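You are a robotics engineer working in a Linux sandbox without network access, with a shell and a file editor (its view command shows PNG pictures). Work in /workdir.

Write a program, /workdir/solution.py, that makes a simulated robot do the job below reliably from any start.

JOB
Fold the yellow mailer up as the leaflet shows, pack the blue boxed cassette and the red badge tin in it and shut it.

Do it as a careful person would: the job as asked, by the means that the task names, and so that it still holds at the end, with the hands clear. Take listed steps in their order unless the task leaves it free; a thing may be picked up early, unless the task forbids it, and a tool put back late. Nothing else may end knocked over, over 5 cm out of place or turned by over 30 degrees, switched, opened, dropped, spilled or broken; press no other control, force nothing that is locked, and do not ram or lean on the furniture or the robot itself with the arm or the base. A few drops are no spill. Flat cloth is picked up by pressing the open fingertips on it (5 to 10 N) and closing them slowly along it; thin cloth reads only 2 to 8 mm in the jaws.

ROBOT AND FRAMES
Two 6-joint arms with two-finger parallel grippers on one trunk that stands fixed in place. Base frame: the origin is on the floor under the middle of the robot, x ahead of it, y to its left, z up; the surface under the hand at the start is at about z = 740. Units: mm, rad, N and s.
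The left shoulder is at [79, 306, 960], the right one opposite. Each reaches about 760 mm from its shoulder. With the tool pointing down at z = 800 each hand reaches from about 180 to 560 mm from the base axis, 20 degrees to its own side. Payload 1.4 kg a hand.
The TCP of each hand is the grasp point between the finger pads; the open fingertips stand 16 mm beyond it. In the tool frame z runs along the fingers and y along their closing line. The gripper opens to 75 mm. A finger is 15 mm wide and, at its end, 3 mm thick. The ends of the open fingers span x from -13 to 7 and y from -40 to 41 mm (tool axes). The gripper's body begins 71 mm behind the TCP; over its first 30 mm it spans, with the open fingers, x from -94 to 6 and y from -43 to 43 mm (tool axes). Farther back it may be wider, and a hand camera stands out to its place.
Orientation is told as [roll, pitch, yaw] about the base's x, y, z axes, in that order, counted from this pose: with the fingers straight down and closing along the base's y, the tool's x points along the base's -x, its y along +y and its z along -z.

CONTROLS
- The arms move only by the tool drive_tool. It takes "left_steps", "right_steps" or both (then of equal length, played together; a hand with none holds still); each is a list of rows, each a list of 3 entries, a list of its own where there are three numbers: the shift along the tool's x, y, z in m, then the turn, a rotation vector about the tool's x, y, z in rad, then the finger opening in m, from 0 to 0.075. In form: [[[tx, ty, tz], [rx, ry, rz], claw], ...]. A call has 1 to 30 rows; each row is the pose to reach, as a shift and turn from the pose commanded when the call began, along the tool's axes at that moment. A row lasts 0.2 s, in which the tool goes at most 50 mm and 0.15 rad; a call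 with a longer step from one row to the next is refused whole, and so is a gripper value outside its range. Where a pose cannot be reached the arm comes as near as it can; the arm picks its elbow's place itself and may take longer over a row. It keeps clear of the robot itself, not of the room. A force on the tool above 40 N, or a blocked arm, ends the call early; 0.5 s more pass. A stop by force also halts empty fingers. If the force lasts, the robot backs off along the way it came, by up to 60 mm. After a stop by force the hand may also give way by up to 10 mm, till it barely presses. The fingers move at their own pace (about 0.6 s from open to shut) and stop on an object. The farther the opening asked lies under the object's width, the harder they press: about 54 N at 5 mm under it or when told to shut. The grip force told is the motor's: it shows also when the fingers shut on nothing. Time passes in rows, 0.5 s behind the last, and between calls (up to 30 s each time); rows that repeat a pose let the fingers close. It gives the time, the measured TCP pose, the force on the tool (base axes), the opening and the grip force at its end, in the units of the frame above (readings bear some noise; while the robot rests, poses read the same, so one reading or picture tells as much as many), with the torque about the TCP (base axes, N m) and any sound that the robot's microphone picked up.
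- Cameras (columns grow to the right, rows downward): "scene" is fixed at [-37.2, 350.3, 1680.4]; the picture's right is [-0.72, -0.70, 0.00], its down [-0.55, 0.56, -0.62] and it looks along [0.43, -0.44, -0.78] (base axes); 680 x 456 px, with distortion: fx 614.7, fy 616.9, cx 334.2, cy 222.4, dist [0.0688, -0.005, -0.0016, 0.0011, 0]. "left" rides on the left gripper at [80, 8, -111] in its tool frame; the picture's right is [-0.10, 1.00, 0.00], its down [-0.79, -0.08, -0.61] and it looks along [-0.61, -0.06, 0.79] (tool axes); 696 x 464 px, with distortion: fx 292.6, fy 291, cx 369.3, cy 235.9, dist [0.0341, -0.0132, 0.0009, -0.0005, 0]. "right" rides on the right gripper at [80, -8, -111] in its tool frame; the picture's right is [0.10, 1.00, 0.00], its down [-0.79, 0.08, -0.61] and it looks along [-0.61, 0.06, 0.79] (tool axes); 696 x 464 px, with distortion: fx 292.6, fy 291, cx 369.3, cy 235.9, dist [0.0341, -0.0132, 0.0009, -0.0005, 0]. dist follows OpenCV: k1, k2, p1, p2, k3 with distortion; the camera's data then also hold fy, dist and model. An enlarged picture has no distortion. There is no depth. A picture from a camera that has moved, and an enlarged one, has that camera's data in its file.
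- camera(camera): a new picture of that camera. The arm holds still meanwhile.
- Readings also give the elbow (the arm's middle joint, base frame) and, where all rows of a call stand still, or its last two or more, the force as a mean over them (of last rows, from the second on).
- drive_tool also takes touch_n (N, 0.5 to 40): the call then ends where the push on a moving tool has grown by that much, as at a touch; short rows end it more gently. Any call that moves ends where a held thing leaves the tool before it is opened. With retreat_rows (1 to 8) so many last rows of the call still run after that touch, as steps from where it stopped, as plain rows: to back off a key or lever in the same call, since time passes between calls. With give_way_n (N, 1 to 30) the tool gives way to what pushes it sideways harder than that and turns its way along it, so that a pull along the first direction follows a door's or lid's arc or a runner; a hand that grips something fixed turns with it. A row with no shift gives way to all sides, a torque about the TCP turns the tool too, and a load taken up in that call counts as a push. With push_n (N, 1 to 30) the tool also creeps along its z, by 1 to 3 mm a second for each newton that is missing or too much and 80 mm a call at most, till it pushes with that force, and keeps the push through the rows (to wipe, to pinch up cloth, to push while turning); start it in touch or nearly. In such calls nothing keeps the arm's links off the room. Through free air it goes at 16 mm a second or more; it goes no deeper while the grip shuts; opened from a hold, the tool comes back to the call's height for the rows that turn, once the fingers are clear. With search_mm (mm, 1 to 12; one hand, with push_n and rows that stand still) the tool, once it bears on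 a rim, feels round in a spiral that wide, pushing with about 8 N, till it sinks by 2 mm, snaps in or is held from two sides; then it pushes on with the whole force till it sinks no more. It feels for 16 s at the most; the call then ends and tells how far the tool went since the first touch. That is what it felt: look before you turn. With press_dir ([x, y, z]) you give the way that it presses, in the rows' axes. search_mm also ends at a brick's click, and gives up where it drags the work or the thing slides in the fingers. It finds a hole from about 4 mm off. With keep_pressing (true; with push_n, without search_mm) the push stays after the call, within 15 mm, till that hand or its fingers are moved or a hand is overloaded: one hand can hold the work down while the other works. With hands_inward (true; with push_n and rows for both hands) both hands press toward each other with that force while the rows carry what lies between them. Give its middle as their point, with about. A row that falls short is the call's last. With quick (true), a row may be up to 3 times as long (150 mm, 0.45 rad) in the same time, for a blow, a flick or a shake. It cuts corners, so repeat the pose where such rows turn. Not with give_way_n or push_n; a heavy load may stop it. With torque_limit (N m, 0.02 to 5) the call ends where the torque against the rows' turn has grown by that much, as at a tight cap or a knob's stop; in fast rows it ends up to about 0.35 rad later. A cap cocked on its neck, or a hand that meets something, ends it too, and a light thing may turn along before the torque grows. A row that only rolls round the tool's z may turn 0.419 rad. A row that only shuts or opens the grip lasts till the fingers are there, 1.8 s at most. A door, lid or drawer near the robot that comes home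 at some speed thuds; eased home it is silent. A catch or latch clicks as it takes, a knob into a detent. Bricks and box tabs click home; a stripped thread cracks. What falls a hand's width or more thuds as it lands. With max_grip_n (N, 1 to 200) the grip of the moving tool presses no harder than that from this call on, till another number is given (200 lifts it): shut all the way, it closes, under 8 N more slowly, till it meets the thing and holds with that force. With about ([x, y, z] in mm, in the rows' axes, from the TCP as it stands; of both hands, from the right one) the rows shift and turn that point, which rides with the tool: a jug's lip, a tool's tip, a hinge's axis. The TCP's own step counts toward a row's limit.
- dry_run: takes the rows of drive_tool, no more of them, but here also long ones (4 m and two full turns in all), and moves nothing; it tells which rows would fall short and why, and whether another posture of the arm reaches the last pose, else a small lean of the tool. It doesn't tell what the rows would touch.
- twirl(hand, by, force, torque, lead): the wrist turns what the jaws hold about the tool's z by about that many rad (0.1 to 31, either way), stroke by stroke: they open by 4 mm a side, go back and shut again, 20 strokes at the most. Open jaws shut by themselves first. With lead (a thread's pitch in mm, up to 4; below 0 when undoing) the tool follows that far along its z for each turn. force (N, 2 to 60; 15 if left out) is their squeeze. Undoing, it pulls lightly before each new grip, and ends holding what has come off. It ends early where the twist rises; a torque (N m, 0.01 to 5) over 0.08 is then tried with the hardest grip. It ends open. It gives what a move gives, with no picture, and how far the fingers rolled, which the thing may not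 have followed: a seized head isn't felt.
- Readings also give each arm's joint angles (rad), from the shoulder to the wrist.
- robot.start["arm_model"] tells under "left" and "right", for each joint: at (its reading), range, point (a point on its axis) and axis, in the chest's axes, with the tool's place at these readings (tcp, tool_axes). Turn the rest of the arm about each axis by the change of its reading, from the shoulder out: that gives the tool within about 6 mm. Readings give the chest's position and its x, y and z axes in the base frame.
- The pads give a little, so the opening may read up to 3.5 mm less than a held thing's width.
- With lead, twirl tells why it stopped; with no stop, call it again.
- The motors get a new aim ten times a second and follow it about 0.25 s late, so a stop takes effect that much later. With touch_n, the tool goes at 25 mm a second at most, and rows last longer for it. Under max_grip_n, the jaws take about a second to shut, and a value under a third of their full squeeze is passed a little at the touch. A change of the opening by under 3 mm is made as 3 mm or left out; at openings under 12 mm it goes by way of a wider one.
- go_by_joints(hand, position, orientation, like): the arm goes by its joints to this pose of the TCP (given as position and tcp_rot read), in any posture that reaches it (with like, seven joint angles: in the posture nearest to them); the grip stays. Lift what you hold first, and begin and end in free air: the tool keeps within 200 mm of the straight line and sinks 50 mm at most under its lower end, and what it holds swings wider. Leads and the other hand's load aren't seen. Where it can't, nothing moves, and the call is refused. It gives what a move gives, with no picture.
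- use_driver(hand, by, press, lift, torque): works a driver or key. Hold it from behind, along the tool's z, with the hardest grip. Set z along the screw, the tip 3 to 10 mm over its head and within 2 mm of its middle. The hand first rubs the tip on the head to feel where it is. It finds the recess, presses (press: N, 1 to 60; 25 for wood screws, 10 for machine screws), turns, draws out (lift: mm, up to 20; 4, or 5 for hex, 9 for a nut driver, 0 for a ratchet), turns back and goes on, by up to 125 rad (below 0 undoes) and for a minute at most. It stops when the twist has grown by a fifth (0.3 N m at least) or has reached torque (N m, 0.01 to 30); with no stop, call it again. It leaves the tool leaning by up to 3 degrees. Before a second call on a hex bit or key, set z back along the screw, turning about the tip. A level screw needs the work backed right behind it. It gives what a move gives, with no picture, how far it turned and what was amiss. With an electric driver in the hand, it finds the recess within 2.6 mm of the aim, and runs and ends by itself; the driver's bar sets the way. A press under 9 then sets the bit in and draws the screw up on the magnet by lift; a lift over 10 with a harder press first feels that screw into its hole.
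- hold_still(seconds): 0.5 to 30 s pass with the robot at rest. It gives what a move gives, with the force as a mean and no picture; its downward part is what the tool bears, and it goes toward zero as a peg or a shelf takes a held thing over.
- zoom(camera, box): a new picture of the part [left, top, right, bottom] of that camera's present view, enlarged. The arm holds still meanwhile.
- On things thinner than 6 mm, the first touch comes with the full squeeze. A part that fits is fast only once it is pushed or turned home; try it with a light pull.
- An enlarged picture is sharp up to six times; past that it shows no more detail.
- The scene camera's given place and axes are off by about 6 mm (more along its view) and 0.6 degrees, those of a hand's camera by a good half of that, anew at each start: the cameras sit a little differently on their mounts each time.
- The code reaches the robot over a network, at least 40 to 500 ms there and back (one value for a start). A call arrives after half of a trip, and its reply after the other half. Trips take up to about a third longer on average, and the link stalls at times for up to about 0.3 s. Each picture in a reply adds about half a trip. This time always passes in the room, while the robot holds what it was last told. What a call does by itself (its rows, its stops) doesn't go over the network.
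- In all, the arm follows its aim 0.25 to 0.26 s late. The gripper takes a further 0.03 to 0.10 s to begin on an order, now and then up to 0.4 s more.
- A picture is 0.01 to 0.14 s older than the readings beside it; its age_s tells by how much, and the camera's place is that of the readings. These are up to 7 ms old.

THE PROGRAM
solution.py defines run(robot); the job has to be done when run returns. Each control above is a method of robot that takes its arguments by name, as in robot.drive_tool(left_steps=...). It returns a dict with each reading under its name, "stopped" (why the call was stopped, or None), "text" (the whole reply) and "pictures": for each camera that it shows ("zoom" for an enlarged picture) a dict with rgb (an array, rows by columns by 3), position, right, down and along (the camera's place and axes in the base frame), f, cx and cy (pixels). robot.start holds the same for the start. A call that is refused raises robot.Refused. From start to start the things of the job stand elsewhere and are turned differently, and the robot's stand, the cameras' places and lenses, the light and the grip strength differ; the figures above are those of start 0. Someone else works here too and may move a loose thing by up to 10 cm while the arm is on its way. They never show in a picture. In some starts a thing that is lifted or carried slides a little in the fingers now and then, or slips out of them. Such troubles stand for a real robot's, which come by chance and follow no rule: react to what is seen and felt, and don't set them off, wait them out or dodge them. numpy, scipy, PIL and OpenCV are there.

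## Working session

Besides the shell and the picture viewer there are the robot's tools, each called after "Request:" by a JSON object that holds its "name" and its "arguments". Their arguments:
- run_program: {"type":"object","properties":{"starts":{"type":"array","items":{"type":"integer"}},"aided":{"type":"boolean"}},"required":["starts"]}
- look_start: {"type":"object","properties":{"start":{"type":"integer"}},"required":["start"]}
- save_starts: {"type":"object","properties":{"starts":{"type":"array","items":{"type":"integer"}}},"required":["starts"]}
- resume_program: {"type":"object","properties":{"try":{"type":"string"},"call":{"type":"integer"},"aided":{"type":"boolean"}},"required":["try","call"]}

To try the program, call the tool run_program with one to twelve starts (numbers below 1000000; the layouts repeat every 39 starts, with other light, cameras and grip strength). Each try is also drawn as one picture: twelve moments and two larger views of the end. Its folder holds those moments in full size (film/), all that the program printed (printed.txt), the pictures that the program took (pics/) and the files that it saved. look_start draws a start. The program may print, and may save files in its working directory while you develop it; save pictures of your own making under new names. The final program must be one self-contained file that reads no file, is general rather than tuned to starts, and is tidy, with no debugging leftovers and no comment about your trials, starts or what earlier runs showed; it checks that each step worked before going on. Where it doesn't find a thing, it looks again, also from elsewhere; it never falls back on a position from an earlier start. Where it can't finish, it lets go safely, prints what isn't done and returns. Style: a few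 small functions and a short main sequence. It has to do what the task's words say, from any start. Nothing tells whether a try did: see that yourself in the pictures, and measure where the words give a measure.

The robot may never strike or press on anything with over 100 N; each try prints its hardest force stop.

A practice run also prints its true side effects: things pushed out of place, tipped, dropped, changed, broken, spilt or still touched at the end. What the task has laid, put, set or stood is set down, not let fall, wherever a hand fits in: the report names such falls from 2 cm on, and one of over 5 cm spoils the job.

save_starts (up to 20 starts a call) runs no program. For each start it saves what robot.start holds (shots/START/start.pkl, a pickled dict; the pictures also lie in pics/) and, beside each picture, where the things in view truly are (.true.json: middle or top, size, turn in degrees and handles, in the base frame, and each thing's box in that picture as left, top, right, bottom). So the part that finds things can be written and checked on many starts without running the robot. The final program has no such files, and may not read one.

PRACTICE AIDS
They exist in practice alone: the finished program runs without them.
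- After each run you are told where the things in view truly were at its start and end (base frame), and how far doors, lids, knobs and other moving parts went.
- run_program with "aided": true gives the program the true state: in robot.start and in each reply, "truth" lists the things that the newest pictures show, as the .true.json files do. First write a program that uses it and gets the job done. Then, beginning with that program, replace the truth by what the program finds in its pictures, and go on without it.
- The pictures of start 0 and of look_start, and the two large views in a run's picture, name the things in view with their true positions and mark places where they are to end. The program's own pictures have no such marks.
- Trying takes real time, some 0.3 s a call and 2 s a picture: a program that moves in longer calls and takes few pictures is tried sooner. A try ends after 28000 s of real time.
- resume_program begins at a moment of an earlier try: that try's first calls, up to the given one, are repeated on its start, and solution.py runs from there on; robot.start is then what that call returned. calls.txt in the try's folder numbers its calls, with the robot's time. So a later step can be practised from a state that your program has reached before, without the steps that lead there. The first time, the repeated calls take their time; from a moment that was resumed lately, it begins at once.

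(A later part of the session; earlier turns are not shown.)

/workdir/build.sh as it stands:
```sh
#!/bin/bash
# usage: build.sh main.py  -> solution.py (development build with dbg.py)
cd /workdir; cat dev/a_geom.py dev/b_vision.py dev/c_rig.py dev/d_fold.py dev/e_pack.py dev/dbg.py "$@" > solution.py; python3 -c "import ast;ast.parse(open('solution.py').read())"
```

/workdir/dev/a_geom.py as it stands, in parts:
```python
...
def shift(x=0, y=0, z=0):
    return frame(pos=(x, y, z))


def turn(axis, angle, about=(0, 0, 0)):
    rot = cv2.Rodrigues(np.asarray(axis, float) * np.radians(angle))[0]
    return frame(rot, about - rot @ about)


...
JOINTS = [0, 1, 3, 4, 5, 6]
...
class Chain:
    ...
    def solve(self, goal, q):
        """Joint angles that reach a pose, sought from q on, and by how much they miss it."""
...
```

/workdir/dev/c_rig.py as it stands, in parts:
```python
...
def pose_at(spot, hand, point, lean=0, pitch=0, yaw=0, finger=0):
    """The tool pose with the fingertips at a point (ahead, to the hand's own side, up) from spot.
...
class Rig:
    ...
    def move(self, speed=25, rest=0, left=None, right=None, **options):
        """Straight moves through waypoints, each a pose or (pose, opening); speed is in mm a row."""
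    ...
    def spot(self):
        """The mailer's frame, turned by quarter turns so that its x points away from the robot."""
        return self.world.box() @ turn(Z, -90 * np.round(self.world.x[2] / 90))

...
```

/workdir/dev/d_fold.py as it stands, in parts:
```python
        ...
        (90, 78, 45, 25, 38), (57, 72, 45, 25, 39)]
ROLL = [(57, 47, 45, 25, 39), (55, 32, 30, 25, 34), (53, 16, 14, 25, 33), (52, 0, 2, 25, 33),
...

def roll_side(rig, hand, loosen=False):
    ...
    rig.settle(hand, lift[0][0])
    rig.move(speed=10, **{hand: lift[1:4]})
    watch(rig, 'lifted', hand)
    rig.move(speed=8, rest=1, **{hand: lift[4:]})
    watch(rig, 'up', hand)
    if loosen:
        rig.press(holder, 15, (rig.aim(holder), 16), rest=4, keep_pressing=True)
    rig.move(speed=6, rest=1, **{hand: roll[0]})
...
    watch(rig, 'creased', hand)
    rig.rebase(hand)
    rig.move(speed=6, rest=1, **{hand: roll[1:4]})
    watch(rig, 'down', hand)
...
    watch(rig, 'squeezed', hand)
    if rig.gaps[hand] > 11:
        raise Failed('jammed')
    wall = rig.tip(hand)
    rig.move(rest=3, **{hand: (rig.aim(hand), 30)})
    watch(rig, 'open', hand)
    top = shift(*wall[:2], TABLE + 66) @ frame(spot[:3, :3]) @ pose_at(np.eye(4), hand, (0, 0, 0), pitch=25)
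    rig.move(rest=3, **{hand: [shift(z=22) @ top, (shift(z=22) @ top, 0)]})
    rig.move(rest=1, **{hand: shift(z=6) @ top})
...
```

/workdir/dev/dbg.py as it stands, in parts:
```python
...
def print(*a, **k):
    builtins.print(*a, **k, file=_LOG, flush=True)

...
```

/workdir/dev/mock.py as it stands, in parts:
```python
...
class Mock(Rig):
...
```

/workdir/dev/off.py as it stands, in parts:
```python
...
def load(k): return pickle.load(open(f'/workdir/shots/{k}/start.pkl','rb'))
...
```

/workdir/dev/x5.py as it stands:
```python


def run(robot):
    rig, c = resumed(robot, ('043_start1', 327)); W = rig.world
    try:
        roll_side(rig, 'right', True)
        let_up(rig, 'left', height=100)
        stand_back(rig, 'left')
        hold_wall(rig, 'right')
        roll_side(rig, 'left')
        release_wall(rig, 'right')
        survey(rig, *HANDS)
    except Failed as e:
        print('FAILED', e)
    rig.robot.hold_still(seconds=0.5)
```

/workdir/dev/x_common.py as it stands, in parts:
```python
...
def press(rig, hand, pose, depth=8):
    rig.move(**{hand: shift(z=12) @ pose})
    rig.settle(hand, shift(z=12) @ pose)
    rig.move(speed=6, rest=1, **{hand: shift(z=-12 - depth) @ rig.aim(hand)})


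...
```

Request:
{"name": "resume_program", "arguments": {"try": "043_start1", "call": 327, "aided": true}}

```text
start 1: the program ran to its end; ended at 708 s after 48 calls; force stops 1, the hardest at 40 N; side effects: tape mailer right side is still touched; tape mailer right inner is still touched; tape mailer left side is still touched; tape mailer left roll is still touched; tape mailer left inner is still touched; picture: runs/046_start1/film.png
truly, at the start (base frame, mm): yellow mailer middle [380.0, -99.0, 741.0], turned -87.0 degrees; blue boxed cassette middle [346.0, 243.0, 783.0], turned -89.0 degrees; yellow mailer inside top [384.0, -98.0, 743.0], turned -87.0 degrees; red badge tin middle [313.0, -359.0, 749.0], turned 164.0 degrees; yellow mailer left front ear middle [290.0, 0.0, 741.0], turned to -0.0 degrees (shut 90.0, open 0.0); yellow mailer left wall top middle [371.0, 49.0, 741.0], turned to 0.0 degrees (shut 90.0, open 0.0); yellow mailer left inner wall middle [369.0, 82.0, 741.0], turned to 0.0 degrees (shut 90.0, open 0.0); yellow mailer left outer wall middle [373.0, 15.0, 741.0], turned to -0.0 degrees (shut 90.0, open 0.0); yellow mailer right front ear middle [303.0, -207.0, 741.0], turned to -0.0 degrees (shut 90.0, open 0.0); yellow mailer right outer wall middle [387.0, -213.0, 741.0], turned to -0.0 degrees (shut 90.0, open 0.0); yellow mailer right wall top middle [389.0, -246.0, 741.0], turned to 0.0 degrees (shut 90.0, open 0.0); yellow mailer front wall middle [296.0, -104.0, 741.0], turned to 0.0 degrees (shut 90.0, open 0.0); yellow mailer right inner wall middle [391.0, -280.0, 741.0], turned to 0.0 degrees (shut 90.0, open 0.0); yellow mailer left back ear middle [456.0, 10.0, 741.0], turned to 0.0 degrees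 (shut 90.0, open 0.0); yellow mailer right back ear middle [469.0, -197.0, 741.0], turned to 0.0 degrees (shut 90.0, open 0.0); cassette stand middle [346.0, 243.0, 750.0], turned -89.0 degrees
truly, at the end (base frame, mm): yellow mailer middle [406.0, -188.0, 742.0], turned -95.0 degrees; blue boxed cassette middle [346.0, 243.0, 783.0], turned -89.0 degrees; red badge tin middle [313.0, -442.0, 749.0], turned 163.0 degrees; yellow mailer right front ear middle [368.0, -265.0, 772.0], turned to 90.0 degrees (shut 90.0, open 0.0); yellow mailer left outer wall middle [413.0, -104.0, 772.0], turned to 88.3 degrees (shut 90.0, open 0.0); yellow mailer left wall top middle [413.0, -107.0, 802.0], turned to 96.8 degrees (shut 90.0, open 0.0); yellow mailer left front ear middle [380.0, -105.0, 772.0], turned to 89.2 degrees (shut 90.0, open 0.0); yellow mailer left inner wall middle [411.0, -131.0, 781.0], turned to 39.2 degrees (shut 90.0, open 0.0); yellow mailer right inner wall middle [400.0, -264.0, 774.0], turned to 101.9 degrees (shut 90.0, open 0.0); yellow mailer right outer wall middle [400.0, -271.0, 772.0], turned to 90.4 degrees (shut 90.0, open 0.0); yellow mailer right wall top middle [400.0, -267.0, 803.0], turned to 78.4 degrees (shut 90.0, open 0.0); yellow mailer right back ear middle [432.0, -270.0, 772.0], turned to 90.0 degrees (shut 90.0, open 0.0); yellow mailer front wall middle [350.0, -184.0, 772.0], turned to 85.8 degrees (shut 90.0, open 0.0); yellow mailer back wall middle [462.0, -192.0, 772.0], turned to 85.8 degrees (shut 90.0, open 0.0); yellow mailer left lid wing middle [498.0, -100.0, 848.0], turned to 0.1 degrees (shut 90.0, open 0.0); yellow mailer right lid wing middle [483.0, -289.0, 849.0], turned to 1.2 degrees (shut 90.0, open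 0.0)
truly, parts that move: yellow mailer left front ear turns from 90 (shut) to 0 (open) degrees: -0 at the start, -0 to 101.6 on the way, 89.2 at the end; yellow mailer left wall top turns from 90 (shut) to 0 (open) degrees: 0 at the start, -0.2 to 97 on the way, 96.8 at the end; yellow mailer left inner wall turns from 90 (shut) to 0 (open) degrees: 0 at the start, 0 to 46.9 on the way, 39.2 at the end; yellow mailer left outer wall turns from 90 (shut) to 0 (open) degrees: -0 at the start, -0 to 91.1 on the way, 88.3 at the end; yellow mailer right front ear turns from 90 (shut) to 0 (open) degrees: -0 at the start, -0 to 92.2 on the way, 90 at the end; yellow mailer right outer wall turns from 90 (shut) to 0 (open) degrees: -0 at the start, -0 to 90.5 on the way, 90.4 at the end; yellow mailer right wall top turns from 90 (shut) to 0 (open) degrees: 0 at the start, 0 to 97.9 on the way, 78.4 at the end; yellow mailer front wall turns from 90 (shut) to 0 (open) degrees: 0 at the start, 0 to 92.5 on the way, 85.8 at the end
```

```bash
cd /workdir && ./lg
```

```text
runs/046_start1
resumed ('043_start1', 327) 0.5665581556223387
[332] lifted r tips [  -5. -151.   50.   -5. -151.   50.] aim-pose [3. 5. 3.] F [ 2. -6. -4.] gap 0.0 front=92 back=85 front earR=86 back earR=85 outerR=25 topR=10 innerR=45 front earL=90 back earL=90 innerL=24 [([387.0, -172.0, 742.0], -91.0, 0)]
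[334] up r tips [ -2. -85.  46.  -2. -58.  73.] aim-pose [-0.  0. -1.] F [ 2. -4.  2.] gap 38.1 front=92 back=85 front earR=92 back earR=91 outerR=90 topR=39 innerR=45 front earL=90 back earL=90 innerL=24 [([389.0, -171.0, 741.0], -90.0, 0)]
[339] creased r tips [  5. -83.  13.   3. -55.  42.] aim-pose [-6. -2.  6.] F [-4. -8. 12.] gap 40.6 front=89 back=86 lid=-25 front earR=89 back earR=89 outerR=89 topR=98 front earL=90 back earL=86 innerL=24 [([390.0, -170.0, 741.0], -90.0, 0)]
[342] down r tips [  3. -82.   2.   2. -49.   4.] aim-pose [-5. -3. -4.] F [-4. -3. 11.] gap 33.6 front=89 back=86 front earR=89 back earR=89 outerR=89 topR=98 innerR=59 front earL=90 back earL=86 innerL=24 [([390.0, -170.0, 741.0], -90.0, 0)]
[344] squeezed r tips [  3. -83.   6.   3. -74.   6.] aim-pose [-5. -1. -0.] F [ 4.  1. -6.] gap 8.6 front=89 back=86 front earR=90 back earR=90 outerR=90 topR=70 innerR=110 front earL=90 back earL=86 innerL=24 [([390.0, -170.0, 742.0], -91.0, 0)]
[346] open r tips [  3. -94.   6.   3. -63.   6.] aim-pose [-5. -2.  0.] F [-0.  0. -1.] gap 30.4 front=89 back=86 front earR=90 back earR=90 outerR=90 topR=69 innerR=109 front earL=90 back earL=86 innerL=24 [([390.0, -170.0, 741.0], -91.0, 0)]
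[351] pressed r tips [  1. -79.  65.   1. -79.  65.] aim-pose [2. 0. 5.] F [-7. -0. 24.] gap 0.0 front=89 back=86 front earR=90 back earR=90 outerR=90 topR=70 innerR=109 front earL=90 back earL=86 innerL=24 [([390.0, -170.0, 741.0], -91.0, 0)]
[355] fit2 r found 0 box [ 378.7 -165.7  -90.1] err [-11.3   4.3   0.9] tilt 0 front 88/89 back 88/86 lid -24/-25 front earR 90/90 outerR 90/90 innerR 90/109! front earL 91/90 back earL 91/86! innerL 24/24
[364] fit3 l found [246 360] box [ 387.7 -166.4  -90.1] err [-8.3  4.6  0.9] tilt 0 front 86/85 back 86/86 lid -24/-25 front earR 90/90 back earR 90/90 outerR 91/90 topR 90/73! innerR 109/108 front earL 88/88 innerL 24/24
[369] lifted l tips [ -6. 150.  47.  -6. 150.  47.] aim-pose [ 4. -4.  6.] F [ 6. -1. -4.] gap 0.0 front=85 back=86 front earR=90 back earR=90 outerR=90 topR=74 innerR=107 front earL=88 back earL=86 outerL=25 topL=7 innerL=36 [([398.0, -174.0, 742.0], -92.0, 0)]
[371] up l tips [-1. 58. 75. -0. 85. 48.] aim-pose [-1. -1. -3.] F [-3.  7.  6.] gap 38.4 front=85 front earR=90 back earR=90 outerR=90 topR=75 innerR=105 front earL=102 back earL=103 outerL=91 topL=27 innerL=46 [([399.0, -181.0, 741.0], -93.0, 0)]
   [374] drive_tool: stopped in row 15 (left hand): the force on the tool passed its limit at 40 N (the readings are from after the stop); the commanded pose is now the measured one | 
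FAILED stopped in row 15 (left hand): the force on the tool passed its limit at 40 N (the readings are from after the stop); the commanded pose is now the measured one
```

```bash
cd /workdir && python3 - <<'EOF'
s=open('dev/d_fold.py').read()
s=s.replace("(52, 0, 2, 25, 33), (75, 3, 0, 25, 10)]","(52, 0, 2, 25, 33),\n        (69, 11, 0, 25, 16), (76, 8, 0, 25, 8.5), (76, -2, 0, 25, 8.5)]")
s=s.replace("""    rig.move(speed=3, rest=6, max_grip_n=50, **{hand: [roll[4], (shift(z=3) @ roll[4][0], 0)]})
""","""    rig.move(speed=2, rest=6, max_grip_n=200, **{hand: roll[4:]})
""")
s=s.replace("rig.press(hand, 18, rest=44)","rig.press(hand, 12, rest=59)")
open('dev/d_fold.py','w').write(s)
EOF
./build.sh dev/x_common.py dev/x5.py
```

```text
(no output)
```

Request:
{"name": "resume_program", "arguments": {"try": "043_start1", "call": 327, "aided": true}}

```text
start 1: the program ran to its end; ended at 757 s after 76 calls; force stops 0; side effects: none; picture: runs/047_start1/film.png
truly, at the start (base frame, mm): yellow mailer middle [380.0, -99.0, 741.0], turned -87.0 degrees; blue boxed cassette middle [346.0, 243.0, 783.0], turned -89.0 degrees; yellow mailer inside top [384.0, -98.0, 743.0], turned -87.0 degrees; red badge tin middle [313.0, -359.0, 749.0], turned 164.0 degrees; yellow mailer left front ear middle [290.0, 0.0, 741.0], turned to -0.0 degrees (shut 90.0, open 0.0); yellow mailer left wall top middle [371.0, 49.0, 741.0], turned to 0.0 degrees (shut 90.0, open 0.0); yellow mailer left inner wall middle [369.0, 82.0, 741.0], turned to 0.0 degrees (shut 90.0, open 0.0); yellow mailer left outer wall middle [373.0, 15.0, 741.0], turned to -0.0 degrees (shut 90.0, open 0.0); yellow mailer right front ear middle [303.0, -207.0, 741.0], turned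 to -0.0 degrees (shut 90.0, open 0.0); yellow mailer right outer wall middle [387.0, -213.0, 741.0], turned to -0.0 degrees (shut 90.0, open 0.0); yellow mailer right wall top middle [389.0, -246.0, 741.0], turned to 0.0 degrees (shut 90.0, open 0.0); yellow mailer front wall middle [296.0, -104.0, 741.0], turned to 0.0 degrees (shut 90.0, open 0.0); yellow mailer right inner wall middle [391.0, -280.0, 741.0], turned to 0.0 degrees (shut 90.0, open 0.0); yellow mailer left back ear middle [456.0, 10.0, 741.0], turned to 0.0 degrees (shut 90.0, open 0.0); yellow mailer right back ear middle [469.0, -197.0, 741.0], turned to 0.0 degrees (shut 90.0, open 0.0); cassette stand middle [346.0, 243.0, 750.0], turned -89.0 degrees
truly, at the end (base frame, mm): yellow mailer middle [394.0, -177.0, 741.0], turned -92.0 degrees; blue boxed cassette middle [346.0, 243.0, 783.0], turned -89.0 degrees; yellow mailer inside top [398.0, -178.0, 743.0], turned -92.0 degrees; red badge tin middle [313.0, -442.0, 749.0], turned 163.0 degrees; yellow mailer right lid wing middle [469.0, -275.0, 850.0], turned to 1.1 degrees (shut 90.0, open 0.0); yellow mailer right wall top middle [391.0, -258.0, 802.0], turned to 91.5 degrees (shut 90.0, open 0.0); yellow mailer left wall top middle [397.0, -97.0, 803.0], turned to 86.5 degrees (shut 90.0, open 0.0); yellow mailer left lid wing middle [476.0, -86.0, 850.0], turned to 0.1 degrees (shut 90.0, open 0.0); yellow mailer right outer wall middle [391.0, -261.0, 772.0], turned to 89.5 degrees (shut 90.0, open 0.0); yellow mailer left outer wall middle [397.0, -94.0, 772.0], turned to 89.6 degrees (shut 90.0, open 0.0); yellow mailer left inner wall middle [397.0, -101.0, 773.0], turned to 93.2 degrees (shut 90.0, open 0.0); yellow mailer right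 inner wall middle [392.0, -254.0, 772.0], turned to 87.8 degrees (shut 90.0, open 0.0); yellow mailer right back ear middle [422.0, -259.0, 771.0], turned to 89.5 degrees (shut 90.0, open 0.0); yellow mailer left back ear middle [428.0, -98.0, 771.0], turned to 89.5 degrees (shut 90.0, open 0.0); yellow mailer lid middle [472.0, -180.0, 850.0], turned to -24.9 degrees (shut 90.0, open 0.0); yellow mailer tuck flap middle [497.0, -181.0, 923.0], turned to 22.2 degrees (shut 90.0, open 0.0)
truly, parts that move: yellow mailer left front ear turns from 90 (shut) to 0 (open) degrees: -0 at the start, -0 to 91.2 on the way, 89.5 at the end; yellow mailer left wall top turns from 90 (shut) to 0 (open) degrees: 0 at the start, -0.2 to 98.1 on the way, 86.5 at the end; yellow mailer left inner wall turns from 90 (shut) to 0 (open) degrees: 0 at the start, 0 to 106.7 on the way, 93.2 at the end; yellow mailer left outer wall turns from 90 (shut) to 0 (open) degrees: -0 at the start, -0 to 90.5 on the way, 89.6 at the end; yellow mailer right front ear turns from 90 (shut) to 0 (open) degrees: -0 at the start, -0 to 92 on the way, 89.5 at the end; yellow mailer right outer wall turns from 90 (shut) to 0 (open) degrees: -0 at the start, -0 to 90.5 on the way, 89.5 at the end; yellow mailer right wall top turns from 90 (shut) to 0 (open) degrees: 0 at the start, 0 to 97.9 on the way, 91.5 at the end; yellow mailer front wall turns from 90 (shut) to 0 (open) degrees: 0 at the start, 0 to 92.5 on the way, 89.2 at the end
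```

```bash
cd /workdir && ./lg
```

```text
runs/047_start1
resumed ('043_start1', 327) 0.5665581556223387
[332] lifted r tips [  -6. -151.   48.   -6. -151.   48.] aim-pose [4. 5. 5.] F [ 3. -6. -3.] gap 0.0 front=92 back=85 front earR=86 back earR=85 outerR=22 topR=11 innerR=46 front earL=90 back earL=90 innerL=24 [([388.0, -171.0, 742.0], -91.0, 0)]
[334] up r tips [ -2. -84.  46.  -2. -57.  73.] aim-pose [ 0. -0. -1.] F [ 3. -4.  1.] gap 38.1 front=92 back=85 front earR=92 back earR=91 outerR=90 topR=37 innerR=46 front earL=90 back earL=90 innerL=24 [([389.0, -171.0, 741.0], -90.0, 0)]
[339] creased r tips [  4. -83.  12.   3. -55.  42.] aim-pose [-5. -2.  6.] F [-2. -8.  9.] gap 41.0 front=89 back=86 lid=-25 front earR=89 back earR=89 outerR=89 topR=98 front earL=90 back earL=86 innerL=24 [([389.0, -170.0, 741.0], -90.0, 0)]
   [341] drive_tool: stopped in row 6 (right hand): the held thing left the tool; the commanded pose is now the measured one | 
[343] down r tips [  3. -82.   3.   3. -49.   4.] aim-pose [-5. -3. -4.] F [-4. -1.  5.] gap 33.3 front=89 back=86 front earR=89 back earR=89 outerR=89 topR=98 innerR=59 front earL=90 back earL=86 innerL=24 [([389.0, -170.0, 741.0], -90.0, 0)]
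[345] squeezed r tips [ -0. -84.   3.  -0. -75.   3.] aim-pose [-2. -1. -5.] F [-5. -1. 22.] gap 9.0 front=89 back=86 front earR=90 back earR=90 outerR=90 topR=79 innerR=101 front earL=90 back earL=86 innerL=24 [([388.0, -171.0, 741.0], -92.0, 0)]
[347] open r tips [  -0. -102.    4.   -0.  -72.    3.] aim-pose [-2.  7. -6.] F [-8. -3. 22.] gap 29.8 front=89 back=86 front earR=90 back earR=90 outerR=90 topR=80 innerR=100 front earL=90 back earL=86 innerL=24 [([388.0, -171.0, 741.0], -92.0, 0)]
   [348] drive_tool: None | heard: click, click
[353] pressed r tips [ -2. -79.  63.  -2. -79.  63.] aim-pose [ 3. -0.  7.] F [-8. -2. 24.] gap 0.0 front=89 back=88 front earR=90 back earR=90 outerR=90 topR=92 innerR=88 front earL=90 back earL=86 innerL=24 [([388.0, -171.0, 741.0], -92.0, 0)]
[357] fit1 r found [154 305] box [ 384.  -169.9  -90.4] err [-4.   1.1  1.6] tilt 0 front 88/89 back 88/88 lid -24/-25 front earR 90/90 outerR 90/90 topR 90/91 front earL 91/90 back earL 91/86! innerL 24/24
[366] fit2 l found [244 344] box [ 387.7 -169.   -90.2] err [-6.3  5.   0.8] tilt 0 front 88/89 back 88/88 lid -24/-25 front earR 90/90 back earR 90/90 outerR 90/90 topR 90/92 innerR 90/89 front earL 89/86 innerL 24/24
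[372] lifted l tips [ -6. 150.  47.  -6. 150.  47.] aim-pose [ 4. -4.  6.] F [ 6. -1. -4.] gap 0.0 front=89 back=88 front earR=90 back earR=90 outerR=90 topR=92 innerR=89 front earL=86 back earL=86 outerL=22 topL=7 innerL=39 [([396.0, -179.0, 742.0], -92.0, 0)]
[374] up l tips [ 0. 58. 74.  0. 85. 47.] aim-pose [-2. -1. -3.] F [-4.  7.  6.] gap 38.1 front=89 front earR=90 back earR=90 outerR=90 topR=92 innerR=88 front earL=91 back earL=91 outerL=90 topL=28 innerL=41 [([398.0, -188.0, 741.0], -94.0, 0)]
[378] creased l tips [ 7. 42. 44. 10. 69. 13.] aim-pose [-10.  16.   4.] F [-2.  7. 19.] gap 41.0 front=89 back=88 front earR=90 outerR=90 topR=92 innerR=88 front earL=89 back earL=89 outerL=88 topL=98 innerL=39 [([404.0, -190.0, 741.0], -94.0, 0)]
   [380] drive_tool: stopped in row 6 (left hand): the held thing left the tool; the commanded pose is now the measured one | 
[382] down l tips [ 4. 42.  7.  4. 75.  4.] aim-pose [-6. 10. -6.] F [-4.  7.  5.] gap 33.3 front=89 back=88 front earR=90 outerR=90 topR=92 innerR=88 front earL=89 back earL=89 outerL=89 topL=98 innerL=59 [([401.0, -183.0, 741.0], -94.0, 0)]
   [383] drive_tool: stopped in row 16 (left hand): the held thing left the tool; the commanded pose is now the measured one | 
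[385] squeezed l tips [ 1. 72.  6.  1. 80.  6.] aim-pose [-3.  4. -8.] F [-0. -2. 12.] gap 8.6 front=89 back=88 front earR=90 outerR=90 topR=92 innerR=88 front earL=90 back earL=90 outerL=90 topL=74 innerL=107 [([398.0, -179.0, 741.0], -92.0, 0)]
[387] open l tips [ 0. 69.  6.  1. 99.  6.] aim-pose [-3. -4. -8.] F [-4.  4. 14.] gap 29.4 front=89 back=88 front earR=90 outerR=90 topR=93 innerR=88 front earL=90 back earL=90 outerL=90 topL=77 innerL=104 [([398.0, -180.0, 741.0], -92.0, 0)]
   [391] drive_tool: None | heard: click, click
[392] pressed l tips [ 3. 78. 65.  3. 78. 65.] aim-pose [-1. -3.  4.] F [-6.  4. 23.] gap 0.0 front=89 back=88 front earR=90 outerR=90 topR=93 innerR=88 front earL=90 back earL=90 outerL=90 topL=87 innerL=94 [([396.0, -178.0, 742.0], -92.0, 0)]
[396] fit3 l found [214 306] box [ 390.1 -171.4  -91. ] err [-3.9  5.6  1. ] tilt 0 front 89/89 back 89/89 lid -24/-25 front earR 90/90 back earR 90/90 outerR 90/90 topR 90/93 innerR 90/88 front earL 90/90 topL 90/86 innerL 90/93
[402] fit4 lr found [473 703] box [ 392.  -171.7  -90.9] err [-2.   5.3  1.1] tilt 0 front earR 90/90 back earR 90/90 outerR 90/90 topR 90/92 innerR 90/88 front earL 90/90 back earL 90/90 outerL 90/90 topL 91/86! innerL 91/93
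```

View /workdir/runs/047_start1/fit004.jpg

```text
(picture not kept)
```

```bash
cd /workdir
cat dev/mock.py; cat /tmp/t1.py; cat shots/1/pics/*scene*.true.json | python3 -c "
import json,sys
d=json.load(sys.stdin)
for t in (d if isinstance(d,list) else d.get('things',d)):
    if 'mailer' not in t['name'] or t['name'] in ('yellow mailer','yellow mailer inside'): print(t)
"
```

```text
"""offline: perfect robot, reports reach and clearance per calling function"""
import inspect, collections
from scipy.spatial import ConvexHull
exec(open('/workdir/dev/off.py').read())
import os
for f in ('d_fold','e_pack'):
    if os.path.exists(f'/workdir/dev/{f}.py'): exec(open(f'/workdir/dev/{f}.py').read())
def watch(*a,**k): pass
def grid(outline):
    lo,hi=outline.min(0),outline.max(0)
    g=np.stack(np.meshgrid(np.arange(lo[0],hi[0],6),np.arange(lo[1],hi[1],6)),-1).reshape(-1,2)
    g=g[[cv2.pointPolygonTest(outline.astype(np.float32),tuple(p),False)>=0 for p in g]]
    return np.c_[g,0*g[:,0]]
CLOUD={n:np.r_[grid(PANELS[n][3]),EDGE_POINTS[EDGE_OWNER==k]] for k,n in enumerate(NAMES)}
PIECES=['finger','finger','body','wrist','camera','stalk']
EQ=[ConvexHull(p).equations for p in hand_hulls(0)]
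def surface(p):
    w=np.random.RandomState(0).dirichlet(np.ones(len(p))*.15,150); return np.r_[p,w@p]
def depth(tool,gap,pts):
    q=carry(inv(tool),pts); out=[]
    for k,e in enumerate(EQ):
        qq=q-(0,(gap/2,-gap/2,0,0,0,0)[k],0)
        out.append(-(qq@e[:,:3].T+e[:,3]).max(1).min())
    return out
def nm(n): return n if isinstance(n,str) else n[0]+'LR'[n[1]>0]
class Mock(Rig):
    def __init__(self,start,box,stand=None):
        self.world=World(start); self.note(start); self.command=dict(self.joints); self.opening={h:75. for h in HANDS}
        self.world.x[:3]=box; self.found=collections.OrderedDict(); self.rows=0; self.pics=0; self.hit=True; self.carrying=False
        self.obst={} if stand is None else {'cassette':np.array([(stand[0]+a,stand[1]+b,818) for a in (-9,9) for b in range(-55,56,5)]),'stand':np.array([(stand[0]+a,stand[1]+b,760) for a in range(-35,36,10) for b in range(-65,66,10)])}
    def where(self):
        st=[f for f in inspect.stack(0) if f.filename=='<string>' and f.function not in ('where','move','swing','play','settle','press','<lambda>','<dictcomp>','<module>','set_crease')]
        return '<'.join(f'{f.function}:{f.lineno}' for f in st[:2])
    def put(self,w,k,v): d=self.found.setdefault(w,{}); d[k]=max(d.get(k,-1e9),v)
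    def play(self,tracks,**o):
        w=self.where(); W=self.world
        obst={nm(n):carry(t,CLOUD[n]) for n,t in W.panels().items() if n!='base'}|self.obst
        n=len(next(iter(tracks.values()))); self.rows+=n+2.5*np.ceil(n/30)+2
        for i in range(n):
            for h,t in tracks.items():
                d,a=apart(W.chains[h].pose(self.command[h]),W.chains[h].pose(t[i][0]))
                if d>50 or a>8.5: self.put(w,'STEP',max(d,a))
                self.command[h],self.opening[h]=t[i]
            self.joints=dict(self.command); self.gaps=dict(self.opening)
            for h in tracks:
                ch=W.chains[h]; q=self.joints[h]; m=np.minimum(q-ch.limits[0],ch.limits[1]-q)
                if m.min()<8: self.put(w,f'{h[0]}:J{JOINTS[m.argmin()]+1}',-m.min())
                if q[2]>self.ELBOW[1] or q[2]<self.ELBOW[0]: self.put(w,f'{h[0]}:elbow',q[2])
                if not self.hit: continue
                T=self.pose(h); g=self.gaps[h]
                for k,p in enumerate(hand_hulls(g)):
                    z=carry(T,p[4:] if k<2 else p)[:,2].min()-TABLE
                    if z<8: self.put(w,f'{h[0]}:{PIECES[k]}/table',-z)
                for k,p in enumerate(hand_hulls(g)):
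                    q=carry(T,surface(p)); q=q[(q[:,2]<905)&(q[:,2]>790)&(abs(q[:,1])<470)]
                    if len(q) and q[:,0].min()<185: self.put(w,f'{h[0]}:{PIECES[k]}/shelf',185-q[:,0].min())
                O=OTHER[h]; other={'hand':np.concatenate([carry(self.pose(O),surface(p)) for p in hand_hulls(self.gaps[O])])} if np.linalg.norm(T[:3,3]-self.pose(O)[:3,3])<330 else {}
                for name,pts in (obst|other).items():
                    for k,d in enumerate(depth(T,g,pts)):
                        if d>(-10 if name in('hand','cassette','stand') else -3): self.put(w,f'{h[0]}:{PIECES[k]}/{name}',d)
    ELBOW=(-1e9,1e9)
    def wait(self,t): self.rows+=5*t
    def rebase(self,h): self.rows+=6
    def look(self,*c):
        self.pics+=len(c); W=self.world
        if W.angle('front ear' and ('front ear',-1))>50 and W.angle(('outer',1))<5 and not hasattr(self,'sag'):
            self.sag=1; W.expect('back',73,1); W.expect('lid',-25,1); W.expect('front',76,1)
        return {}
    def report(self,least=0,only=None):
        for w,d in self.found.items():
            t=' '.join(f'{k}={v:.0f}' for k,v in d.items() if (v>least or ':J' in k or 'cass' in k) and not (only and k[0]!=only and '/' in k))
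            if t: print(w,t)
        self.found.clear(); print('time',self.rows*.2,'pics',self.pics)
World.touched=lambda *a: None
exec(open('/workdir/dev/mock.py').read())
import sys
L={0:((363,-133,-58),(447,196),(370,-445)),1:((380,-99,-87),(346,243),(313,-359)),7:((464,51,-108),(552,429),(472,-216)),6:((462,-41,-73),(520,282),(484,-416)),13:((407,22,-157),(438,248),(407,-373)),17:((438,22,37),(420,410),(420,-220)),12:((349,81,-126),(390,349),(408,-276))}
for k in map(int,sys.argv[1:]):
    box,stand,tin=L[k]
    r=Mock(load(k),box,stand); print('=====',k)
    ahead = max(375, min(box[0], tin[0]) - 25); middle, last = min(-110, stand[1] - 375), min(-55, stand[1] - 405)
    try:
        stand_back(r,*HANDS); park_tin(r,tin,min(middle - 300, last - 280))
        prepare(r,ahead,stand[1]); raise_walls(r)
        turn_box(r,lying(ahead,last,-90))
        fold_sides(r)
    except Failed as e: print('FAILED',e)
    for w in list(r.found):
        if w.startswith(('bend_ear','roll_side','turn_box')): r.found[w]={a:b for a,b in r.found[w].items() if not any(t in a for t in ('ear','inner','wing','lid','front','back'))}
    r.report(4)
{'name': 'yellow mailer', 'centre': [380.0, -99.0, 741.0], 'size': [166.0, 108.0, 3.0], 'yaw': -87.0, 'tilt': 0, 'foot_top_z': [740.0, 743.0], 'box': [341, 206, 420, 281]}
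{'name': 'blue boxed cassette', 'centre': [346.0, 243.0, 783.0], 'size': [109.0, 70.0, 17.0], 'yaw': -89.0, 'tilt': 90, 'foot_top_z': [748.0, 818.0], 'box': [288, 342, 333, 431]}
{'name': 'yellow mailer inside', 'top': [384.0, -98.0, 743.0], 'size': [122.0, 81.0], 'yaw': -87.0}
{'name': 'red badge tin', 'centre': [313.0, -359.0, 749.0], 'size': [50.0, 50.0, 18.0], 'yaw': 164.0, 'tilt': 0, 'foot_top_z': [740.0, 758.0], 'box': [450, 163, 454, 175]}
{'name': 'cassette stand', 'centre': [346.0, 243.0, 750.0], 'size': [130.0, 70.0, 20.0], 'yaw': -89.0, 'tilt': 0, 'foot_top_z': [740.0, 760.0], 'box': [272, 353, 352, 447]}
```

```bash
cd /workdir && cat dev/off.py && cat > /tmp/w1.py <<'EOF'
exec(open('/workdir/dev/mock.py').read())
r=Mock(load(1),(380,-20,-90)); W=r.world
print(W.chains['left'].limits)
def ik(h,T):
    ch=W.chains[h]; q,m=ch.solve(T,ch.zero)
    mar=np.minimum(q-ch.limits[0],ch.limits[1]-q)
    return f'{"MISS%.0f"%m if m>1 else "ok"} J{JOINTS[mar.argmin()]+1}:{mar.min():.0f} el{q[2]:.0f}'
for bx in (350,380,410):
  W.x[:3]=bx,0,-90
  for tilt in (27,15):
    lid=r.spot()@shift(54,0,60.8)@turn(Y,tilt)
    for pitch in (45,55,65,75):
        print(bx,tilt,pitch,[ik('left',pose_at(lid,'left',(-n,72+d,55),yaw=90,pitch=pitch,finger=-g/2)) for d,n,g in ((40,-20,0),(0,38,55),(-32,9,12),(80,38,55))])
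print('tuck')
for bx in (350,380,410):
  W.x[:3]=bx,0,-90
  for lean,pitch in ((35,0),(35,25),(35,40),(45,25),(45,40),(25,40)):
    def P(y,z):
        T=pose_at(np.eye(4),'left',(0,0,0),yaw=90,pitch=pitch)
        return r.spot()@shift(y,-35,z)@turn(Y,-lean)@T
    print(bx,lean,pitch,[ik('left',P(y,z)) for y,z in ((130,215),(123,196),(75,176),(20,140),(-45,80),(-55,65))])
EOF
python3 /tmp/w1.py
```

```text
"""offline helpers: exec the dev modules, load a start"""
import pickle, sys
for f in ('a_geom','b_vision','c_rig'):
    exec(open(f'/workdir/dev/{f}.py').read())
np.set_printoptions(suppress=True, precision=1, linewidth=220)
def load(k): return pickle.load(open(f'/workdir/shots/{k}/start.pkl','rb'))
def lean_dir(x=0, y=0): return unit((np.tan(np.radians(x)), np.tan(np.radians(y)), -1))
def moves(run):
    out=[]
    with open(f'/workdir/runs/{run}/moves.pkl','rb') as f:
        while True:
            try: out.append(pickle.load(f))
            except EOFError: return out
def jacobian(ch,q):
    links=ch.links(q); now=links[-1]@ch.tool
    axes=np.array([t[:3,:3]@a for t,a in zip(links,ch.axes)])
    arms=now[:3,3]-np.array([carry(t,p) for t,p in zip(links,ch.points)])
    return np.hstack([np.cross(axes,arms)/1000,axes]).T
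def states(run):
    out={}
    with open(f'/workdir/runs/{run}/states.pkl','rb') as f:
        while True:
            try: n,w,r=pickle.load(f); out[n]=(w,r)
            except EOFError: return out
def world(run,n):
    W=World(pickle.load(open(f'/workdir/runs/{run}/start.pkl','rb'))); W.__dict__.update(states(run)[n][0]); return W
def show(run,calls,hand=None,local=False):
    for m in moves(run):
        if m['n'] in calls:
            W=world(run,m['n']-1)
            B=inv(W.box()@turn(Z,-90*np.round(W.x[2]/90))) if local else shift(z=-740)
            for h in ([hand] if hand else m['moved']):
                P=B@W.tool(h,m['joints'][h]); A=B@W.tool(h,m['command'][h]); g=m['raw'][h+'_finger_gap']/2
                print(m['n'],h[0],'tips',carry(P,[(1.5,-g,TIP),(1.5,g,TIP)]).ravel(),'aim-pose',carry(A,(0,0,TIP))-carry(P,(0,0,TIP)),rotvec(A@inv(P)),'F',np.array(m['raw'][h+'_ft_force']),'T',(np.array(m['raw'][h+'_ft_torque'])*100).round(),m['out'] or '')
def fitdata(run,k):
    d,args,x,truth=pickle.load(open(f'/workdir/runs/{run}/fit{k:03d}.pkl','rb'))
    W=World(pickle.load(open(f'/workdir/runs/{run}/start.pkl','rb'))); ch=W.chains; W.__dict__.update(d); W.chains=ch
    return W,[View(*a) for a in args],truth
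[[-148.  -88.    2.  -88.    2. -118.]
 [ 173.  118.  175.   88.  178.  118.]]
350 27 45 ['ok J5:7 el58', 'ok J5:17 el69', 'ok J5:19 el64', 'ok J5:6 el70']
350 27 55 ['ok J5:14 el67', 'ok J5:26 el79', 'ok J6:29 el76', 'ok J5:9 el76']
350 27 65 ['ok J5:20 el74', 'ok J6:20 el88', 'ok J6:20 el88', 'ok J5:11 el80']
350 27 75 ['ok J6:12 el81', 'ok J6:12 el100', 'ok J6:13 el102', 'ok J5:8 el83']
350 15 45 ['ok J5:28 el81', 'ok J5:37 el90', 'ok J5:40 el86', 'ok J5:26 el91']
350 15 55 ['ok J6:32 el87', 'ok J6:32 el97', 'ok J6:33 el95', 'ok J5:28 el95']
350 15 65 ['ok J6:22 el92', 'ok J6:23 el105', 'ok J6:24 el104', 'ok J6:23 el97']
350 15 75 ['ok J6:12 el96', 'ok J6:14 el113', 'ok J6:16 el114', 'ok J6:14 el97']
380 27 45 ['MISS6 J5:0 el33', 'ok J5:8 el52', 'ok J5:9 el45', 'MISS1 J5:0 el54']
380 27 55 ['ok J5:4 el49', 'ok J5:18 el65', 'ok J5:23 el62', 'ok J5:2 el62']
380 27 65 ['ok J5:12 el59', 'ok J6:20 el76', 'ok J6:20 el76', 'ok J5:4 el67']
380 27 75 ['ok J6:12 el68', 'ok J6:11 el88', 'ok J6:12 el91', 'ok J5:3 el71']
380 15 45 ['ok J5:22 el69', 'ok J5:31 el79', 'ok J5:33 el74', 'ok J5:21 el80']
380 15 55 ['ok J5:27 el75', 'ok J6:32 el87', 'ok J6:32 el84', 'ok J5:23 el84']
380 15 65 ['ok J6:22 el80', 'ok J6:22 el95', 'ok J6:23 el93', 'ok J6:23 el87']
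380 15 75 ['ok J6:12 el85', 'ok J6:13 el103', 'ok J6:15 el104', 'ok J6:14 el87']
410 27 45 ['MISS22 J5:2 el27', 'MISS11 J5:0 el16', 'MISS3 J5:0 el9', 'MISS21 J5:0 el17']
410 27 55 ['MISS14 J5:0 el24', 'ok J5:8 el46', 'ok J5:11 el40', 'MISS8 J5:0 el40']
410 27 65 ['ok J5:0 el35', 'ok J6:20 el61', 'ok J6:20 el60', 'MISS4 J5:0 el50']
410 27 75 ['ok J5:9 el50', 'ok J6:11 el76', 'ok J6:12 el79', 'MISS5 J5:0 el55']
410 15 45 ['ok J5:13 el52', 'ok J5:24 el66', 'ok J5:26 el60', 'ok J5:15 el67']
410 15 55 ['ok J5:20 el60', 'ok J6:32 el75', 'ok J6:32 el71', 'ok J5:17 el72']
410 15 65 ['ok J6:22 el67', 'ok J6:22 el83', 'ok J6:23 el82', 'ok J5:18 el75']
410 15 75 ['ok J6:13 el73', 'ok J6:13 el93', 'ok J6:15 el94', 'ok J6:14 el75']
tuck
350 35 0 ['ok J5:28 el49', 'ok J5:34 el56', 'ok J5:41 el73', 'ok J5:48 el87', 'ok J6:55 el100', 'ok J6:55 el102']
350 35 25 ['ok J5:62 el86', 'ok J7:63 el91', 'ok J7:67 el104', 'ok J4:58 el117', 'ok J4:45 el130', 'ok J4:43 el132']
350 35 40 ['ok J7:59 el99', 'ok J7:60 el103', 'ok J4:59 el116', 'ok J4:46 el129', 'ok J4:32 el143', 'ok J4:30 el145']
350 45 25 ['ok J7:59 el98', 'ok J7:59 el102', 'ok J4:62 el113', 'ok J4:50 el125', 'ok J4:40 el135', 'ok J4:39 el136']
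350 45 40 ['ok J7:55 el109', 'ok J7:56 el113', 'ok J4:51 el124', 'ok J4:39 el136', 'ok J4:27 el148', 'ok J4:26 el149']
350 25 40 ['ok J7:62 el87', 'ok J7:63 el92', 'ok J7:66 el106', 'ok J4:53 el122', 'ok J4:37 el138', 'ok J4:35 el140']
380 35 0 ['ok J5:22 el33', 'ok J5:30 el45', 'ok J5:39 el66', 'ok J5:48 el83', 'ok J6:56 el97', 'ok J6:56 el99']
380 35 25 ['ok J5:59 el78', 'ok J7:61 el84', 'ok J7:64 el98', 'ok J4:63 el112', 'ok J4:48 el127', 'ok J4:46 el129']
380 35 40 ['ok J7:58 el91', 'ok J7:58 el96', 'ok J7:61 el110', 'ok J4:51 el124', 'ok J4:36 el139', 'ok J4:34 el141']
380 45 25 ['ok J7:57 el92', 'ok J7:58 el96', 'ok J7:61 el108', 'ok J4:54 el121', 'ok J4:42 el133', 'ok J4:41 el134']
380 45 40 ['ok J7:54 el102', 'ok J7:54 el106', 'ok J4:56 el119', 'ok J4:43 el132', 'ok J4:31 el144', 'ok J4:29 el146']
380 25 40 ['ok J5:59 el78', 'ok J7:61 el84', 'ok J7:64 el100', 'ok J4:59 el116', 'ok J4:42 el133', 'ok J4:39 el136']
410 35 0 ['MISS2 J5:24 el30', 'ok J4:20 el22', 'ok J5:37 el57', 'ok J5:48 el77', 'ok J6:58 el94', 'ok J6:57 el96']
410 35 25 ['ok J5:56 el69', 'ok J7:59 el75', 'ok J7:62 el91', 'ok J7:66 el107', 'ok J4:52 el123', 'ok J4:50 el125']
410 35 40 ['ok J7:56 el83', 'ok J7:56 el88', 'ok J7:59 el103', 'ok J4:56 el119', 'ok J4:40 el135', 'ok J4:38 el137']
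410 45 25 ['ok J7:55 el84', 'ok J7:56 el89', 'ok J7:59 el102', 'ok J4:59 el116', 'ok J4:46 el129', 'ok J4:44 el131']
410 45 40 ['ok J7:53 el95', 'ok J7:53 el99', 'ok J7:55 el113', 'ok J4:48 el127', 'ok J4:35 el140', 'ok J4:33 el142']
410 25 40 ['ok J5:55 el68', 'ok J7:59 el74', 'ok J7:62 el92', 'ok J4:65 el110', 'ok J4:47 el128', 'ok J4:44 el131']
```

```bash
cd /workdir && cat > /tmp/c1.py <<'EOF'
import json,glob,cv2,numpy as np
rows=[]
for name in ('blue boxed cassette','red badge tin'):
    tiles=[]
    for k in list(range(20))+list(range(39,59)):
        best=None
        for f in glob.glob(f'shots/{k}/pics/*.true.json'):
            d=json.load(open(f)); d=d if isinstance(d,list) else d.get('things',d)
            for t in d:
                if t['name']==name:
                    l,tp,r,b=t['box']; a=(r-l)*(b-tp)
                    if best is None or a>best[0]: best=(a,f,t['box'])
        if best is None: tiles.append(np.zeros((130,130,3),np.uint8)); continue
        im=cv2.imread(best[1].replace('.true.json','.png')); l,tp,r,b=best[2]; c=((l+r)//2,(tp+b)//2); s=int(max(r-l,b-tp)*0.8)+10
        t=cv2.resize(cv2.getRectSubPix(im,(2*s,2*s),c),(130,130)); cv2.putText(t,f'{k}{best[1].split("_")[-1][0]}',(2,12),0,0.45,(255,255,255),1); tiles.append(t)
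    rows+= [np.hstack(tiles[i:i+10]) for i in range(0,40,10)]
cv2.imwrite('/tmp/c1.png',np.vstack(rows))
EOF
python3 /tmp/c1.py
```

```text
Traceback (most recent call last):
  File "/tmp/c1.py", line 11, in <module>
    l,tp,r,b=t['box']; a=(r-l)*(b-tp)
             ~^^^^^^^
KeyError: 'box'
```

View /tmp/c1.png

```text
The path /tmp/c1.png does not exist. Please provide a valid path.
```

```bash
cd /workdir && sed -i "s/if t\['name'\]==name:/if t['name']==name and 'box' in t:/" /tmp/c1.py && python3 /tmp/c1.py
```

```text
(no output)
```

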